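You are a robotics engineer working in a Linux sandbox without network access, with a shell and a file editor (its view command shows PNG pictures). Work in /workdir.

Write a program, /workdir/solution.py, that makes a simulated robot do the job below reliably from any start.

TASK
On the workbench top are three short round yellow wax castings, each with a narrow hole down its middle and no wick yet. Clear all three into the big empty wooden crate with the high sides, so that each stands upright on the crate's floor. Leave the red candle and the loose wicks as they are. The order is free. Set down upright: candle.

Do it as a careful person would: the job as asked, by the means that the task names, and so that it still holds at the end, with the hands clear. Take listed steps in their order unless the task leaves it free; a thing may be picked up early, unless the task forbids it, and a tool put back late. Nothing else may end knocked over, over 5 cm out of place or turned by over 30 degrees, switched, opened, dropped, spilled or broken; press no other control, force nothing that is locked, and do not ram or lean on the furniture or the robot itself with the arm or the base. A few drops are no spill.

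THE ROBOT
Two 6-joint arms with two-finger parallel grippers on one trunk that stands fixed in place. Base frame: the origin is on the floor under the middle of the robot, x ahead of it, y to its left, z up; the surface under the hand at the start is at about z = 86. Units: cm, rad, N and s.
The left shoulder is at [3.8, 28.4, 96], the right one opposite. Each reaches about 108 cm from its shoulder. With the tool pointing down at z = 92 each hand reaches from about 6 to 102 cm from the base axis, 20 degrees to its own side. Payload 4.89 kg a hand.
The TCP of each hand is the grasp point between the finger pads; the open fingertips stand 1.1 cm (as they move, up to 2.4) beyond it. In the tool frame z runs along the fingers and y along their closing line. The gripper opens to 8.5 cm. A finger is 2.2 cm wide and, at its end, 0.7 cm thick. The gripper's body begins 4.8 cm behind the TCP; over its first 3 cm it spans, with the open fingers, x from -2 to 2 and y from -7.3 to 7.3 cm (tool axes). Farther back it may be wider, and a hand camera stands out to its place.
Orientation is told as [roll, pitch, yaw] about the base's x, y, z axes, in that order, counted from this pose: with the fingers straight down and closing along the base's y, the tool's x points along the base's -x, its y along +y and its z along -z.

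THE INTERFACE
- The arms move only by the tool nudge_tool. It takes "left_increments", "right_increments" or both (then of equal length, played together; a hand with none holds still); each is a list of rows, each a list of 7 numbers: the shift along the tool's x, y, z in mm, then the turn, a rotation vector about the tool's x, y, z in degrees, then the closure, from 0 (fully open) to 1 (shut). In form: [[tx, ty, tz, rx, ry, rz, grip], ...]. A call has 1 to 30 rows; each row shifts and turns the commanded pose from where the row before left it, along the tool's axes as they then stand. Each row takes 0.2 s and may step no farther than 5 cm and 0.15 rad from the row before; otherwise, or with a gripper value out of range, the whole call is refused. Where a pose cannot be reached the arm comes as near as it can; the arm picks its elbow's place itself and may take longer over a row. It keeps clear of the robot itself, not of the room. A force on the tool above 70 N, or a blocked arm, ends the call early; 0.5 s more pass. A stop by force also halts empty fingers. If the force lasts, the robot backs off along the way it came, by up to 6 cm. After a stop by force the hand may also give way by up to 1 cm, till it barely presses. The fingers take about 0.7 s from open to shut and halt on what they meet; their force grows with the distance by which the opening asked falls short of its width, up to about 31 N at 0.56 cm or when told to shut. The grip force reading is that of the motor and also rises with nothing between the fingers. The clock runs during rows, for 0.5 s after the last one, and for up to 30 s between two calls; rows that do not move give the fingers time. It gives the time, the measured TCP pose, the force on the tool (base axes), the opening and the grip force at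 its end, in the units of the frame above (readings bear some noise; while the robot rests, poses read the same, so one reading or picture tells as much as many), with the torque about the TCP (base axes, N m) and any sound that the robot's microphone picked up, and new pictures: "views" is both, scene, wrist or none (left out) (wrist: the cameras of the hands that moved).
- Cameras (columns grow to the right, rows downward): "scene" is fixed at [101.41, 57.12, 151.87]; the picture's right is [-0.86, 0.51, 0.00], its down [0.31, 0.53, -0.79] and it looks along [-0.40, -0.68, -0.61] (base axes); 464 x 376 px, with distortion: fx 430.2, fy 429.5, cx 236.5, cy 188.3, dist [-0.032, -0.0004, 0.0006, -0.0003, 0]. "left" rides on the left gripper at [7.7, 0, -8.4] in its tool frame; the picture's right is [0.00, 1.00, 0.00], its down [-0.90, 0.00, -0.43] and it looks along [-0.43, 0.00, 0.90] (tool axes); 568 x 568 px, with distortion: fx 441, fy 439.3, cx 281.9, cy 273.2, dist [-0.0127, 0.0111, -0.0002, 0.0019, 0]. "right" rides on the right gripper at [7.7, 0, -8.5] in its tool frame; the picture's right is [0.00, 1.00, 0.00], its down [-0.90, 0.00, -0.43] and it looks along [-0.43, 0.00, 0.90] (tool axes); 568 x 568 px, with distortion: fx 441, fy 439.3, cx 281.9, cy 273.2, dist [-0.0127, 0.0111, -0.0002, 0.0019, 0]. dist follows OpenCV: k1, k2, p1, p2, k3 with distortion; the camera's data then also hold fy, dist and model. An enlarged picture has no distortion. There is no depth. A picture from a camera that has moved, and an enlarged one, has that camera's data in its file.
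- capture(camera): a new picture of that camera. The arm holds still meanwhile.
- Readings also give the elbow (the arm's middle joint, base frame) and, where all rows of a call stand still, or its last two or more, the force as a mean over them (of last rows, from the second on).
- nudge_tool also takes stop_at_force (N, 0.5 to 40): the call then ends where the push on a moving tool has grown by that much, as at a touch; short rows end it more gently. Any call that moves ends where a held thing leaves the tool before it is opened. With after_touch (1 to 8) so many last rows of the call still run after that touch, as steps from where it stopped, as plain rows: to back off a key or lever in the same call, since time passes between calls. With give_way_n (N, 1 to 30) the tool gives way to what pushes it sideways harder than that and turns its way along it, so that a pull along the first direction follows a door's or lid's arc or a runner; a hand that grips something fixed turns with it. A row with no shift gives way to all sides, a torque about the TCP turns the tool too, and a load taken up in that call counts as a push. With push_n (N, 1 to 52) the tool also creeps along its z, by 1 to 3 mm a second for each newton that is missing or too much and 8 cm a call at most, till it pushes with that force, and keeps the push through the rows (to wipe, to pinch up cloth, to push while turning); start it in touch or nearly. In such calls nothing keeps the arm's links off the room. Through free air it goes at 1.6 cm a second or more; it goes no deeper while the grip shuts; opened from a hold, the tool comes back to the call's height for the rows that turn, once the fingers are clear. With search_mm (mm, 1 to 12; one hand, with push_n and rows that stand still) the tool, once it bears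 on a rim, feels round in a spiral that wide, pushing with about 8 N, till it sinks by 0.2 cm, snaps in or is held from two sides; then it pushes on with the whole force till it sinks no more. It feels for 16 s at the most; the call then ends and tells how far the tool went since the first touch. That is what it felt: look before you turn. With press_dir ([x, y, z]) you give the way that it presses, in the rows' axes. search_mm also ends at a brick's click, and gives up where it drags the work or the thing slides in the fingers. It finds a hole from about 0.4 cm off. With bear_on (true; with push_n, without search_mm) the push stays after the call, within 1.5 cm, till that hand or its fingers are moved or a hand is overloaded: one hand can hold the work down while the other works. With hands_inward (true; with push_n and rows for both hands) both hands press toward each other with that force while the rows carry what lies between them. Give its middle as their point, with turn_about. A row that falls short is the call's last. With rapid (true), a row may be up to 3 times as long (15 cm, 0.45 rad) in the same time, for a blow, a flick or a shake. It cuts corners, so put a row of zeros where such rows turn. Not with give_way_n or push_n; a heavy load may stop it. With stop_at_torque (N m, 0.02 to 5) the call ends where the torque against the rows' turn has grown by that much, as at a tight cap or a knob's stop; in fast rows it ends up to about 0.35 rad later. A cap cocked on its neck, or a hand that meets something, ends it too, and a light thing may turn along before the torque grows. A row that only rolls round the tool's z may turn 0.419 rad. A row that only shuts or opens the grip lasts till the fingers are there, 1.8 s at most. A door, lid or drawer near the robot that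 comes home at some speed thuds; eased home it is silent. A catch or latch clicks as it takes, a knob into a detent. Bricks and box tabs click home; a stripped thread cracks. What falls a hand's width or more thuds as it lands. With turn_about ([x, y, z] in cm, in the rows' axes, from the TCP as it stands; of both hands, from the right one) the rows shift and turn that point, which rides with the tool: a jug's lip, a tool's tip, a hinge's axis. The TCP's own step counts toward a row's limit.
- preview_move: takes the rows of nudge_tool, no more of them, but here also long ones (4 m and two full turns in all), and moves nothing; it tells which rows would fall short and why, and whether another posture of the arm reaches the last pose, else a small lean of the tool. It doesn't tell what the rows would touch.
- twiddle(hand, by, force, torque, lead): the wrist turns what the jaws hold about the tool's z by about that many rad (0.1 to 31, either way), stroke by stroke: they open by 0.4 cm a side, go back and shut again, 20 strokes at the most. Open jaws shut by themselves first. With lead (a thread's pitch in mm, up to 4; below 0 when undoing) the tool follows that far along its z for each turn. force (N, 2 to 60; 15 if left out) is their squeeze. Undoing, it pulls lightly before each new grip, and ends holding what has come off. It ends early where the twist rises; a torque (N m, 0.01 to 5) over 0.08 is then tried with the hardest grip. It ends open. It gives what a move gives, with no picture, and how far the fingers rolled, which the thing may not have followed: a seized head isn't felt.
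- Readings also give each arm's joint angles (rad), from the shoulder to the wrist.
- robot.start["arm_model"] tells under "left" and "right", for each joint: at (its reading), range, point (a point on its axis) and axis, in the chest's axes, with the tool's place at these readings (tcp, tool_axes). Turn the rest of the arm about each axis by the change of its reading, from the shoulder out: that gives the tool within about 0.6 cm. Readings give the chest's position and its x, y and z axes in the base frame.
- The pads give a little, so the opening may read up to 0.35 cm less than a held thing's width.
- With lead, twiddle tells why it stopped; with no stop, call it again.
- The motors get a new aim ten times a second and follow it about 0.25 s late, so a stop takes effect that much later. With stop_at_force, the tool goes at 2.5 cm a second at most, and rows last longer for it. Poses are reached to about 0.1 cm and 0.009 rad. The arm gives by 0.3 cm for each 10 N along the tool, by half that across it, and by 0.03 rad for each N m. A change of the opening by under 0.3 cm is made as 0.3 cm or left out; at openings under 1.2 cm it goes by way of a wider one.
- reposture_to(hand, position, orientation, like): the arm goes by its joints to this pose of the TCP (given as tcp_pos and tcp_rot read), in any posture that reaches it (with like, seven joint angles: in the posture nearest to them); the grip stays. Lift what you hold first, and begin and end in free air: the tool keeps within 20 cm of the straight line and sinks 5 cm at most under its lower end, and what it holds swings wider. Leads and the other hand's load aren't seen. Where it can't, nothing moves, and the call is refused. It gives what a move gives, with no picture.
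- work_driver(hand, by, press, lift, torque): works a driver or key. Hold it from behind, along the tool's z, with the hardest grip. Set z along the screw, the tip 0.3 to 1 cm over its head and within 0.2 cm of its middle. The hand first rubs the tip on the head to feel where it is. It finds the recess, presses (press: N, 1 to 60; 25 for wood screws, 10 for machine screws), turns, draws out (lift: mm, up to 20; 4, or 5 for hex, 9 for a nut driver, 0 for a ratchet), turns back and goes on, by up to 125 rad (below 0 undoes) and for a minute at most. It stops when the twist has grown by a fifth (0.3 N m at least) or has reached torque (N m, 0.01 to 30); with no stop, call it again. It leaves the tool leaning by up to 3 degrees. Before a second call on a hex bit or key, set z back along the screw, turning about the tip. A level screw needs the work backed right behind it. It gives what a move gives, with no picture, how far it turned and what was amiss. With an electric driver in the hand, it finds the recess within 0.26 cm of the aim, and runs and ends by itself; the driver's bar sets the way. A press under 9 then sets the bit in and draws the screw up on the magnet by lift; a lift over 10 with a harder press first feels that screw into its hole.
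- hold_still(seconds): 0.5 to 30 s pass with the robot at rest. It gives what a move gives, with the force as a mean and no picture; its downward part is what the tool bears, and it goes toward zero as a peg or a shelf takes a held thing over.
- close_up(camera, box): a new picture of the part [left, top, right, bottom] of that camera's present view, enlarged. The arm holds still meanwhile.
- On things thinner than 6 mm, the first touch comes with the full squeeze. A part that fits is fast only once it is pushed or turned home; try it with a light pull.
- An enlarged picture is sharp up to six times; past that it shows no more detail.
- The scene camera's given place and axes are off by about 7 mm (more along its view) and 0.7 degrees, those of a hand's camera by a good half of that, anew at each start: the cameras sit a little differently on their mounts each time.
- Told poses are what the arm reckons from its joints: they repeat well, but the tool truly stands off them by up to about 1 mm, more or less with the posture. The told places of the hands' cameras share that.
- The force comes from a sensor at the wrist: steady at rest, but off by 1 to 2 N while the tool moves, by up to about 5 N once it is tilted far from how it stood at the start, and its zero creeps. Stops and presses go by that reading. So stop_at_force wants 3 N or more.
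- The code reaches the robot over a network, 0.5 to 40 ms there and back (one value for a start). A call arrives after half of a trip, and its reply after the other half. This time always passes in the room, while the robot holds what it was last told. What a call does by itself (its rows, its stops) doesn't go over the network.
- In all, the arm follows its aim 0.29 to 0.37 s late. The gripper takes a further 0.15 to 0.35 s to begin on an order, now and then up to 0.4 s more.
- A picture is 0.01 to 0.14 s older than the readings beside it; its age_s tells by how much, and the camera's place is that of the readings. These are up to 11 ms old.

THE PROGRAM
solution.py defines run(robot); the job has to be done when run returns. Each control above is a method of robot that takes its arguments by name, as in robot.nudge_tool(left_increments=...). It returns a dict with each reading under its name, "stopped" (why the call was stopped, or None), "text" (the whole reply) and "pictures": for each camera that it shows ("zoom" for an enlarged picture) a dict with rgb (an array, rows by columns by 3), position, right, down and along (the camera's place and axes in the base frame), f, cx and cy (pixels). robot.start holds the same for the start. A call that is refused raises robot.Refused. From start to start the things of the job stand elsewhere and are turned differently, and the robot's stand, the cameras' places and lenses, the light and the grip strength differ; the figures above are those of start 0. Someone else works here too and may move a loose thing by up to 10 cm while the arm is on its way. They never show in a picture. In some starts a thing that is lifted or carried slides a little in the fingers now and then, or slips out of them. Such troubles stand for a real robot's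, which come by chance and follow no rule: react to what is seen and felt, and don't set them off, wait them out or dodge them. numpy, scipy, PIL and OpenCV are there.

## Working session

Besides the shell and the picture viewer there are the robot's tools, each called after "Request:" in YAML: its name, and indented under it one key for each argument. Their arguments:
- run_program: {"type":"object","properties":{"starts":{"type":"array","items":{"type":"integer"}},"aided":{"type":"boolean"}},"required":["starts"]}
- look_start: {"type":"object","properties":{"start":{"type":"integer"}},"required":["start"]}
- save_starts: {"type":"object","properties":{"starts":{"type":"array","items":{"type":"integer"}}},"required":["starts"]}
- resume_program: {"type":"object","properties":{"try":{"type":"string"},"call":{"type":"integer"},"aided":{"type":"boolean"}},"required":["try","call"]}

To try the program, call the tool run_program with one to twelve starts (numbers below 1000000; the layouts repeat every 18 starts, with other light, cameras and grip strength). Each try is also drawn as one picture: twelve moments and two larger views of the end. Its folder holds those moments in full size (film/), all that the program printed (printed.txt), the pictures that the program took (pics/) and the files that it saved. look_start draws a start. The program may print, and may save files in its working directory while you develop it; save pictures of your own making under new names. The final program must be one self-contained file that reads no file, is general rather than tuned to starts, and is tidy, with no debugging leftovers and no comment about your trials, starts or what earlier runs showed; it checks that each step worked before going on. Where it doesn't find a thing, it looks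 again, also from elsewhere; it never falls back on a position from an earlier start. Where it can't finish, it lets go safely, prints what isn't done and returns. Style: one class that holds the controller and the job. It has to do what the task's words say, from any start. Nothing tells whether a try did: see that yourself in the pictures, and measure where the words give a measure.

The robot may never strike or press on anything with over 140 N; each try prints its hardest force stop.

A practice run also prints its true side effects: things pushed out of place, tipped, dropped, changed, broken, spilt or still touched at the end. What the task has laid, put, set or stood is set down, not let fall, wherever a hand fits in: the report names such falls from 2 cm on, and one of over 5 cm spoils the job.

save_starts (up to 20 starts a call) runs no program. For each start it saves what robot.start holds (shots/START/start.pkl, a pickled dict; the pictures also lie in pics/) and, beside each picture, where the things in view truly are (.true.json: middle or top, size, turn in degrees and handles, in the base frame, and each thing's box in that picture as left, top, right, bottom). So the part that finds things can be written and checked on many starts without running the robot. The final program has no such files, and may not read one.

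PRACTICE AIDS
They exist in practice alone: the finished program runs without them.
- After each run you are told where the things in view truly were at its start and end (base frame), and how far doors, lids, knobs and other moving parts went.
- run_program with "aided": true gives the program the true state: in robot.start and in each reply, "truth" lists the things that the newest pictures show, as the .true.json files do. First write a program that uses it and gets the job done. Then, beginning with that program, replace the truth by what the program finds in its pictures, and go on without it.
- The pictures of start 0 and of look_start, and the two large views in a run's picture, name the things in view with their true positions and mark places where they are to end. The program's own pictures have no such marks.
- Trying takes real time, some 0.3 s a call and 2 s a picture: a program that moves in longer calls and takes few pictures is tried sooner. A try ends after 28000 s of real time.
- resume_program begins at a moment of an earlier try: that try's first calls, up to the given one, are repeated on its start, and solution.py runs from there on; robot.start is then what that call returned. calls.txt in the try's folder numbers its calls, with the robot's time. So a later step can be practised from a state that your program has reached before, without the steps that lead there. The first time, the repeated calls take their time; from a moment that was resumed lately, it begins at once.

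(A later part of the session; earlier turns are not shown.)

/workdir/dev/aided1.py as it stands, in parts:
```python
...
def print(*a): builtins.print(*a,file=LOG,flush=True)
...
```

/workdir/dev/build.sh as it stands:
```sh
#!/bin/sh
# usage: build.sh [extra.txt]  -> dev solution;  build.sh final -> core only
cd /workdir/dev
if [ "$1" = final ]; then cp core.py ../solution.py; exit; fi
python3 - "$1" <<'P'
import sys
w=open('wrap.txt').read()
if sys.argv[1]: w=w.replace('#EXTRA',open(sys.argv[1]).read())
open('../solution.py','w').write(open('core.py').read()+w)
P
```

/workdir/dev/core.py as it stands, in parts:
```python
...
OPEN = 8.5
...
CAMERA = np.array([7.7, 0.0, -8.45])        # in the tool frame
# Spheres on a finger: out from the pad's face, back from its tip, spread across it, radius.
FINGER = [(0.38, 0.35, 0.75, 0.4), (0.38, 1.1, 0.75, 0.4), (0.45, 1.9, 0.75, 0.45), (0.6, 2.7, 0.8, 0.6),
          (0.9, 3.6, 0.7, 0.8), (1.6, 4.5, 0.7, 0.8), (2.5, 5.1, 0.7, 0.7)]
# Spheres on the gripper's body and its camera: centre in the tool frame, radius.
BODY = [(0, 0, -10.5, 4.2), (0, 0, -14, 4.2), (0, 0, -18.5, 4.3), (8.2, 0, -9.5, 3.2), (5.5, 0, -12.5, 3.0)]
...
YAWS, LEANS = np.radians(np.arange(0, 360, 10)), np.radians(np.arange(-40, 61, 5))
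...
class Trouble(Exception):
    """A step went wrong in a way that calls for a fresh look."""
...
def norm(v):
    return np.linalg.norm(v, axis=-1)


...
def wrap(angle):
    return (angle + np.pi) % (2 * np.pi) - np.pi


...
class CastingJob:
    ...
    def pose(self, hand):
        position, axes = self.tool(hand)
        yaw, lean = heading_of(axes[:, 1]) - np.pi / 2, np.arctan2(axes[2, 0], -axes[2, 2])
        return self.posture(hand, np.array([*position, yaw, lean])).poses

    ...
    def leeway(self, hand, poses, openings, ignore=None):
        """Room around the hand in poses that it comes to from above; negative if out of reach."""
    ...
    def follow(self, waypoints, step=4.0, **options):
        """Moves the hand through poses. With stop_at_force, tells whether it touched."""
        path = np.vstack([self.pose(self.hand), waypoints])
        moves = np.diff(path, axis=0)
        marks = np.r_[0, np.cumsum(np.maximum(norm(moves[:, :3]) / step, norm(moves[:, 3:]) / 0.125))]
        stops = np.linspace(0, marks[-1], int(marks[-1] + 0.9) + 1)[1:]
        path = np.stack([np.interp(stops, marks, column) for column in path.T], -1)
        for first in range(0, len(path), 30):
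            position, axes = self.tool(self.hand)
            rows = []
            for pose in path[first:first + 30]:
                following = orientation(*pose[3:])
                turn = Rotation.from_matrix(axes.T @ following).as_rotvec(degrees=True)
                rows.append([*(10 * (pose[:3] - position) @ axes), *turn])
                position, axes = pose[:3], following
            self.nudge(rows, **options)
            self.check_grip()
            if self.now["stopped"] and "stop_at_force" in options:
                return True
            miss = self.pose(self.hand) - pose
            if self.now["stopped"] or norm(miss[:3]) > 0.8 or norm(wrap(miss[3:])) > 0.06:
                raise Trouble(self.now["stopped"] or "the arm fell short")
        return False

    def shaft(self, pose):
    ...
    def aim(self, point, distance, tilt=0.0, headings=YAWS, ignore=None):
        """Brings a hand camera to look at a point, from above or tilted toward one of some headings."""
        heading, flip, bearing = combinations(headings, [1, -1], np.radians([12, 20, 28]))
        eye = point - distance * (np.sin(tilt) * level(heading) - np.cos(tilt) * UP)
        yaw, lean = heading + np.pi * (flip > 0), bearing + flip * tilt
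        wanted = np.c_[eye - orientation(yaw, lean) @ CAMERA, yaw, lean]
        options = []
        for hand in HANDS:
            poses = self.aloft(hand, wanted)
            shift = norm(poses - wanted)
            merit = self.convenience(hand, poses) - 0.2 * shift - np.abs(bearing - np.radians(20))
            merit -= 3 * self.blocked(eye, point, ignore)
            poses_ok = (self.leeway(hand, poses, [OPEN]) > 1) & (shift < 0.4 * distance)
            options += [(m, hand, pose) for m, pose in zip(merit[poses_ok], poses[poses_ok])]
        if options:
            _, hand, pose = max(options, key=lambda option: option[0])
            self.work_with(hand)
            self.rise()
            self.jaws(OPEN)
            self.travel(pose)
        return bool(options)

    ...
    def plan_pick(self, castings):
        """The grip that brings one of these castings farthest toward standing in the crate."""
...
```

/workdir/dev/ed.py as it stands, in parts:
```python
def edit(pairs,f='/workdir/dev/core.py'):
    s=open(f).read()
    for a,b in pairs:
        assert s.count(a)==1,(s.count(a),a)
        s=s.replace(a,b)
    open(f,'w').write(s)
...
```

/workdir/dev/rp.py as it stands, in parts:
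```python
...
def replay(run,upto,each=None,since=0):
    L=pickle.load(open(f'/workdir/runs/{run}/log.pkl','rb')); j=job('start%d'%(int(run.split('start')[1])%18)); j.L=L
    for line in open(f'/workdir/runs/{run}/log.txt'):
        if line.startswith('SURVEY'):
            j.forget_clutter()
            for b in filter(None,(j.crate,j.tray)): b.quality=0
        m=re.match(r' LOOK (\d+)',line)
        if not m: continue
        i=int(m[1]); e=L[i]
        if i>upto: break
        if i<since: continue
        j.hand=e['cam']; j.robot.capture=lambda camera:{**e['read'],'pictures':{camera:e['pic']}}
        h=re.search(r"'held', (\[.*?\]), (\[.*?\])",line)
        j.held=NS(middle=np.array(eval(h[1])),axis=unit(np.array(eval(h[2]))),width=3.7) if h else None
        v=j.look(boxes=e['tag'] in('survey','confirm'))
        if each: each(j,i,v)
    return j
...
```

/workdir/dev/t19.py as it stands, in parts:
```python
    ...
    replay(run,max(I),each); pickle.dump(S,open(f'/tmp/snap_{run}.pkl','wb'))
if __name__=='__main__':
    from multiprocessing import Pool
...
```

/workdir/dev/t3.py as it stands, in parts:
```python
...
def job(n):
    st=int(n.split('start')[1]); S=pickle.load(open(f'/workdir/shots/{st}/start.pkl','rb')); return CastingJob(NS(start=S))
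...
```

```bash
cd /workdir/dev; cat ed.py; python3 - <<'E'
from ed import *
edit([
("""          (0.9, 3.6, 0.7, 0.8), (1.6, 4.5, 0.7, 0.8), (2.5, 5.1, 0.7, 0.7)]
""","""          (0.9, 3.6, 0.7, 0.8), (1.6, 4.5, 0.7, 0.8), (2.5, 5.1, 0.7, 0.7),
          (0.75, 4.3, 1.2, 0.65), (0.3, 5.4, 1.15, 0.75), (-0.3, 6.6, 1.15, 0.85)]
"""),
("# Spheres on a finger: out from the pad's face, back from its tip, spread across it, radius.",
 "# Spheres on a finger and its links: out from the pad's face, back from its tip, spread across it, radius."),
("""            miss = self.pose(self.hand) - pose
            if self.now["stopped"] or norm(miss[:3]) > 0.8 or norm(wrap(miss[3:])) > 0.06:
                raise Trouble(self.now["stopped"] or "the arm fell short")
        return False
""","""            if self.now["stopped"] or not self.arrives(pose):
                raise Trouble(self.now["stopped"] or "the arm fell short")
        return False

    def arrives(self, pose):
        \"\"\"Whether the hand is at this pose, at once or after a moment to settle.\"\"\"
        def there():
            miss = self.pose(self.hand) - pose
            return norm(miss[:3]) < 0.8 and norm(wrap(miss[3:])) < 0.06

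        if not there():
            self.now.update(self.robot.hold_still(seconds=0.5))
        return there()
"""),
("""            poses_ok = (self.leeway(hand, poses, [OPEN]) > 1) & (shift < 0.4 * distance)
""","""            poses_ok = (self.leeway(hand, poses, [OPEN]) > 1) & (shift < 0.4 * distance) & (lean < LEANS[-1])
"""),
])
E
cat > t28.py <<'E'
from rp import *
import core, copy
from multiprocessing import Pool
runs={}
for d in sorted(glob.glob('/workdir/runs/01[1-7]_*/log.txt')+glob.glob('/workdir/runs/009_*/log.txt')):
    n=d.split('/')[-2]; runs[int(n.split('start')[1])%18]=n
NEW=list(core.FINGER)
def one(k):
    n=runs[k]; txt=open(f'/workdir/runs/{n}/log.txt').read(); upto=int(re.findall(r' LOOK (\d+)',txt[:txt.index('PICK')])[-1])
    j=replay(n,upto); j.held=None; out=[]; C=list(j.castings)
    for F in (NEW[:7],NEW):
        core.FINGER[:]=F; j.castings=list(C); o=[]
        while j.castings:
            g=j.plan_pick(j.castings)
            if not g: o.append('NONE'); break
            lw=j.leeway(g.hand,g.pose[None],[g.opening,g.width],g.casting)[0]
            o.append('%s y%4.0f l%2.0f h%.1f o%.1f lw%.2f'%(g.hand[0],np.degrees(g.pose[3]),np.degrees(g.pose[4]),g.pose[2]-g.casting.middle[2],g.opening,lw))
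            j.castings=[c for c in j.castings if c is not g.casting]; j.hand=g.hand
        out.append(' | '.join(o))
    return f'{k:2d} {n} x={max(c.middle[0] for c in C):.0f}\n     old {out[0]}\n     new {out[1]}'
if __name__=='__main__':
    with Pool(4) as p:
        for r in p.map(one,sorted(runs)): print(r)
E
nproc; time OMP_NUM_THREADS=1 python3 t28.py
```

```text
def edit(pairs,f='/workdir/dev/core.py'):
    s=open(f).read()
    for a,b in pairs:
        assert s.count(a)==1,(s.count(a),a)
        s=s.replace(a,b)
    open(f,'w').write(s)
def swap(a,b,new,f='/workdir/dev/core.py'):
    s=open(f).read(); i=s.index(a); k=s.index(b,i); open(f,'w').write(s[:i]+new+s[k:])
2multiprocessing.pool.RemoteTraceback: 
"""
Traceback (most recent call last):
  File "/workdir/dev/t28.py", line 14, in one
    g=j.plan_pick(j.castings)
  File "/workdir/dev/core.py", line 959, in plan_pick
    for rank, (spots, upright) in enumerate(self.destinations()):
                                            ~~~~~~~~~~~~~~~~~^^
  File "/workdir/dev/core.py", line 953, in destinations
    crate, bench = self.crate_spots(), self.bench_spots()
                   ~~~~~~~~~~~~~~~~^^
  File "/workdir/dev/core.py", line 918, in crate_spots
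    pose = self.crate.pose
           ^^^^^^^^^^^^^^^
AttributeError: 'NoneType' object has no attribute 'pose'
"""

The above exception was the direct cause of the following exception:

Traceback (most recent call last):
  File "/workdir/dev/t28.py", line 23, in <module>
    for r in p.map(one,sorted(runs)): print(r)
             ~~~~~^^^^^^^^^^^^^^^^^^
AttributeError: 'NoneType' object has no attribute 'pose'

real	0m47.512s
user	1m20.714s
sys	0m5.648s
```

```bash
cd /workdir/dev; sed -i "s|    j=replay(n,upto); j.held=None;|    j=replay(n,upto)\n    if not j.crate or not j.castings: return f'{k} {n}: no crate in replay, upto {upto}'\n    j.held=None;|; s/Pool(4)/Pool(2)/" t28.py; time OMP_NUM_THREADS=1 python3 t28.py
```

```text
 0 017_start108 x=97
     old l y 110 l45 h0.8 o5.8 lw0.79 | l y 110 l40 h0.8 o5.8 lw0.46 | l y 140 l25 h1.4 o5.8 lw0.72
     new r y 220 l30 h0.9 o5.8 lw1.05 | r y 230 l35 h0.8 o5.8 lw0.85 | r y 220 l40 h1.3 o5.8 lw0.81
 1 015_start37 x=87
     old r y 230 l30 h0.9 o5.8 lw0.94 | r y 230 l30 h1.4 o5.8 lw0.98 | r y 270 l15 h0.9 o5.8 lw1.11
     new r y 230 l30 h0.9 o5.8 lw0.94 | r y 230 l30 h1.4 o5.8 lw0.98 | r y 270 l15 h0.9 o5.8 lw1.11
 2 015_start38 x=86
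     old r y 230 l30 h0.9 o5.8 lw0.88 | r y 100 l30 h0.9 o5.8 lw1.06 | r y 250 l30 h1.4 o5.8 lw0.81
     new r y 230 l30 h0.9 o5.8 lw0.88 | r y 100 l30 h0.9 o5.8 lw1.06 | r y 250 l30 h1.4 o5.8 lw0.81
 3 012_start3 x=87
     old l y 120 l30 h0.9 o5.8 lw1.03 | l y 120 l20 h1.4 o5.8 lw1.06 | l y 130 l30 h0.9 o5.8 lw0.93
     new l y 120 l30 h0.9 o5.8 lw1.03 | l y 120 l20 h1.4 o5.8 lw1.06 | l y 130 l30 h0.9 o5.8 lw0.93
 4 012_start4 x=87
     old l y 130 l30 h1.4 o5.8 lw0.99 | l y 120 l25 h1.4 o5.8 lw0.96 | l y 130 l30 h0.9 o5.8 lw0.90
     new l y 130 l30 h1.4 o5.8 lw0.99 | l y 120 l25 h1.4 o5.8 lw0.96 | l y 130 l30 h0.9 o5.8 lw0.90
5 015_start41: no crate in replay, upto 9
 6 013_start24 x=83
     old l y 110 l30 h0.9 o5.8 lw0.64 | l y  90 l30 h1.4 o5.8 lw1.04 | l y 110 l10 h1.4 o5.8 lw0.93
     new l y 230 l30 h0.9 o5.8 lw0.94 | l y  90 l30 h1.4 o5.8 lw1.04 | l y 110 l10 h1.4 o5.8 lw0.93
 7 012_start7 x=92
     old l y 100 l30 h0.9 o5.8 lw1.55 | l y 120 l30 h1.4 o5.8 lw1.01 | l y 130 l30 h0.9 o5.8 lw1.00
     new l y  90 l30 h0.9 o5.8 lw1.12 | l y 120 l30 h1.4 o5.8 lw1.01 | l y 130 l30 h0.9 o5.8 lw1.00
 8 015_start44 x=93
     old l y 120 l30 h1.4 o5.8 lw0.90 | l y 110 l30 h1.4 o5.8 lw0.88 | l y 120 l20 h1.4 o5.8 lw0.91
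     new l y 110 l30 h1.4 o5.8 lw0.81 | l y 120 l20 h1.4 o5.8 lw0.91 | l y 140 l30 h0.9 o5.8 lw1.17
 9 012_start9 x=82
     old l y 120 l30 h1.4 o5.8 lw1.02 | l y 120 l30 h0.9 o5.8 lw0.80 | l y 120 l30 h0.9 o5.8 lw0.96
     new l y 120 l30 h1.4 o5.8 lw1.02 | l y 120 l30 h0.9 o5.8 lw0.80 | l y 120 l30 h0.9 o5.8 lw0.96
10 013_start28 x=93
     old l y 130 l30 h0.9 o5.8 lw0.85 | l y  90 l35 h0.8 o5.8 lw0.95 | l y 140 l30 h1.9 o5.8 lw1.01
     new l y  90 l35 h0.8 o5.8 lw0.95 | l y 140 l30 h0.9 o5.8 lw1.06 | l y 140 l30 h1.9 o5.8 lw1.01
11 013_start29 x=88
     old l y 120 l20 h1.4 o5.8 lw1.06 | l y 130 l30 h0.9 o5.8 lw0.94 | l y 130 l30 h1.4 o5.8 lw0.72
     new l y 120 l20 h1.4 o5.8 lw1.06 | l y 130 l30 h0.9 o5.8 lw0.94 | l y 130 l30 h1.4 o5.8 lw0.72
12 017_start102 x=93
     old l y 110 l30 h1.4 o5.8 lw0.89 | l y 120 l30 h1.4 o5.8 lw0.81 | l y 130 l30 h1.9 o5.8 lw0.97
     new l y 120 l30 h1.4 o5.8 lw0.81 | l y 140 l30 h0.9 o5.8 lw1.11 | l y 130 l30 h1.9 o5.8 lw0.97
13 013_start31 x=91
     old l y 110 l30 h0.9 o5.8 lw0.96 | l y 110 l30 h0.9 o5.8 lw0.66 | l y 120 l30 h1.4 o5.8 lw0.89
     new l y 110 l30 h0.9 o5.8 lw0.96 | l y 230 l30 h0.9 o5.8 lw1.01 | l y 120 l30 h1.4 o5.8 lw0.89
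14 014_start32 x=87
     old l y 120 l20 h1.4 o5.8 lw0.98 | l y 120 l30 h1.4 o5.8 lw0.99 | l y 130 l30 h0.9 o5.8 lw0.98
     new l y 120 l20 h1.4 o5.8 lw0.98 | l y 120 l30 h1.4 o5.8 lw0.99 | l y 130 l30 h0.9 o5.8 lw0.98
15 013_start33: no crate in replay, upto 3
16 017_start106 x=87
     old r y 230 l25 h0.9 o5.8 lw0.89 | r y 230 l30 h0.9 o5.8 lw0.76 | r y 220 l30 h1.4 o5.8 lw0.79
     new r y 230 l25 h0.9 o5.8 lw0.89 | r y 230 l30 h0.9 o5.8 lw0.76 | r y 220 l30 h1.4 o5.8 lw0.79
17 009_start17 x=87
     old l y  70 l30 h0.9 o5.8 lw0.94 | l y 110 l25 h0.9 o5.8 lw0.91 | l y  70 l30 h1.4 o5.8 lw0.97
     new l y  90 l25 h0.9 o5.8 lw0.84 | l y 230 l30 h0.9 o5.8 lw1.11 | l y  70 l30 h1.4 o5.8 lw0.97
real	0m41.286s
user	1m17.164s
sys	0m3.500s
```

Request:
save_starts:
  starts: [33,41]

```text
shots/33: start.pkl, pics/000_scene.true.json, pics/000_right.true.json, pics/000_left.true.json
shots/41: start.pkl, pics/000_scene.true.json, pics/000_right.true.json, pics/000_left.true.json
```

```bash
cd /workdir/dev; python3 - <<'E'
import rp, t3, t28, re
rp.job=lambda n,_=[]: t3.job(CUR)
for k,CUR in ((5,'start41'),(15,'start33')):
    print(t28.one(k))
    a,b=t3.job(CUR),t3.job('start%d'%k); print('  tints own',{c:[round(float(x),2) for x in v] for c,v in a.tints.items()},'borrowed',{c:[round(float(x),2) for x in v] for c,v in b.tints.items()})
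E
awk 'length>112{print FILENAME": "FNR": "length}' core.py; ./build.sh final; python3 -c "import ast;ast.parse(open('/workdir/solution.py').read())"; cmp core.py ../solution.py && echo final
```

```text
 5 015_start41 x=83
     old r y 230 l30 h0.9 o5.8 lw0.63 | r y 130 l30 h1.4 o5.8 lw0.97 | r y 150 l30 h1.9 o5.8 lw0.99
     new r y 230 l30 h0.9 o5.8 lw0.63 | r y 130 l30 h1.4 o5.8 lw0.97 | r y 150 l30 h1.9 o5.8 lw0.99
  tints own {'scene': [0.99, 0.97], 'right': [1.02, 1.01], 'left': [1.05, 1.01]} borrowed {'scene': [1.03, 1.02], 'right': [1.06, 1.1], 'left': [1.02, 1.02]}
15 013_start33 x=92
     old l y 120 l30 h0.9 o5.8 lw0.78 | l y 120 l30 h0.9 o5.8 lw0.92 | l y 130 l30 h0.9 o5.8 lw1.17
     new l y 120 l30 h0.9 o5.8 lw0.78 | l y 120 l30 h0.9 o5.8 lw0.92 | l y 130 l30 h0.9 o5.8 lw1.17
  tints own {'scene': [0.98, 0.97], 'right': [1.04, 1.04], 'left': [0.94, 0.89]} borrowed {'scene': [1.0, 1.01], 'right': [1.01, 1.01], 'left': [0.99, 1.01]}
final
```

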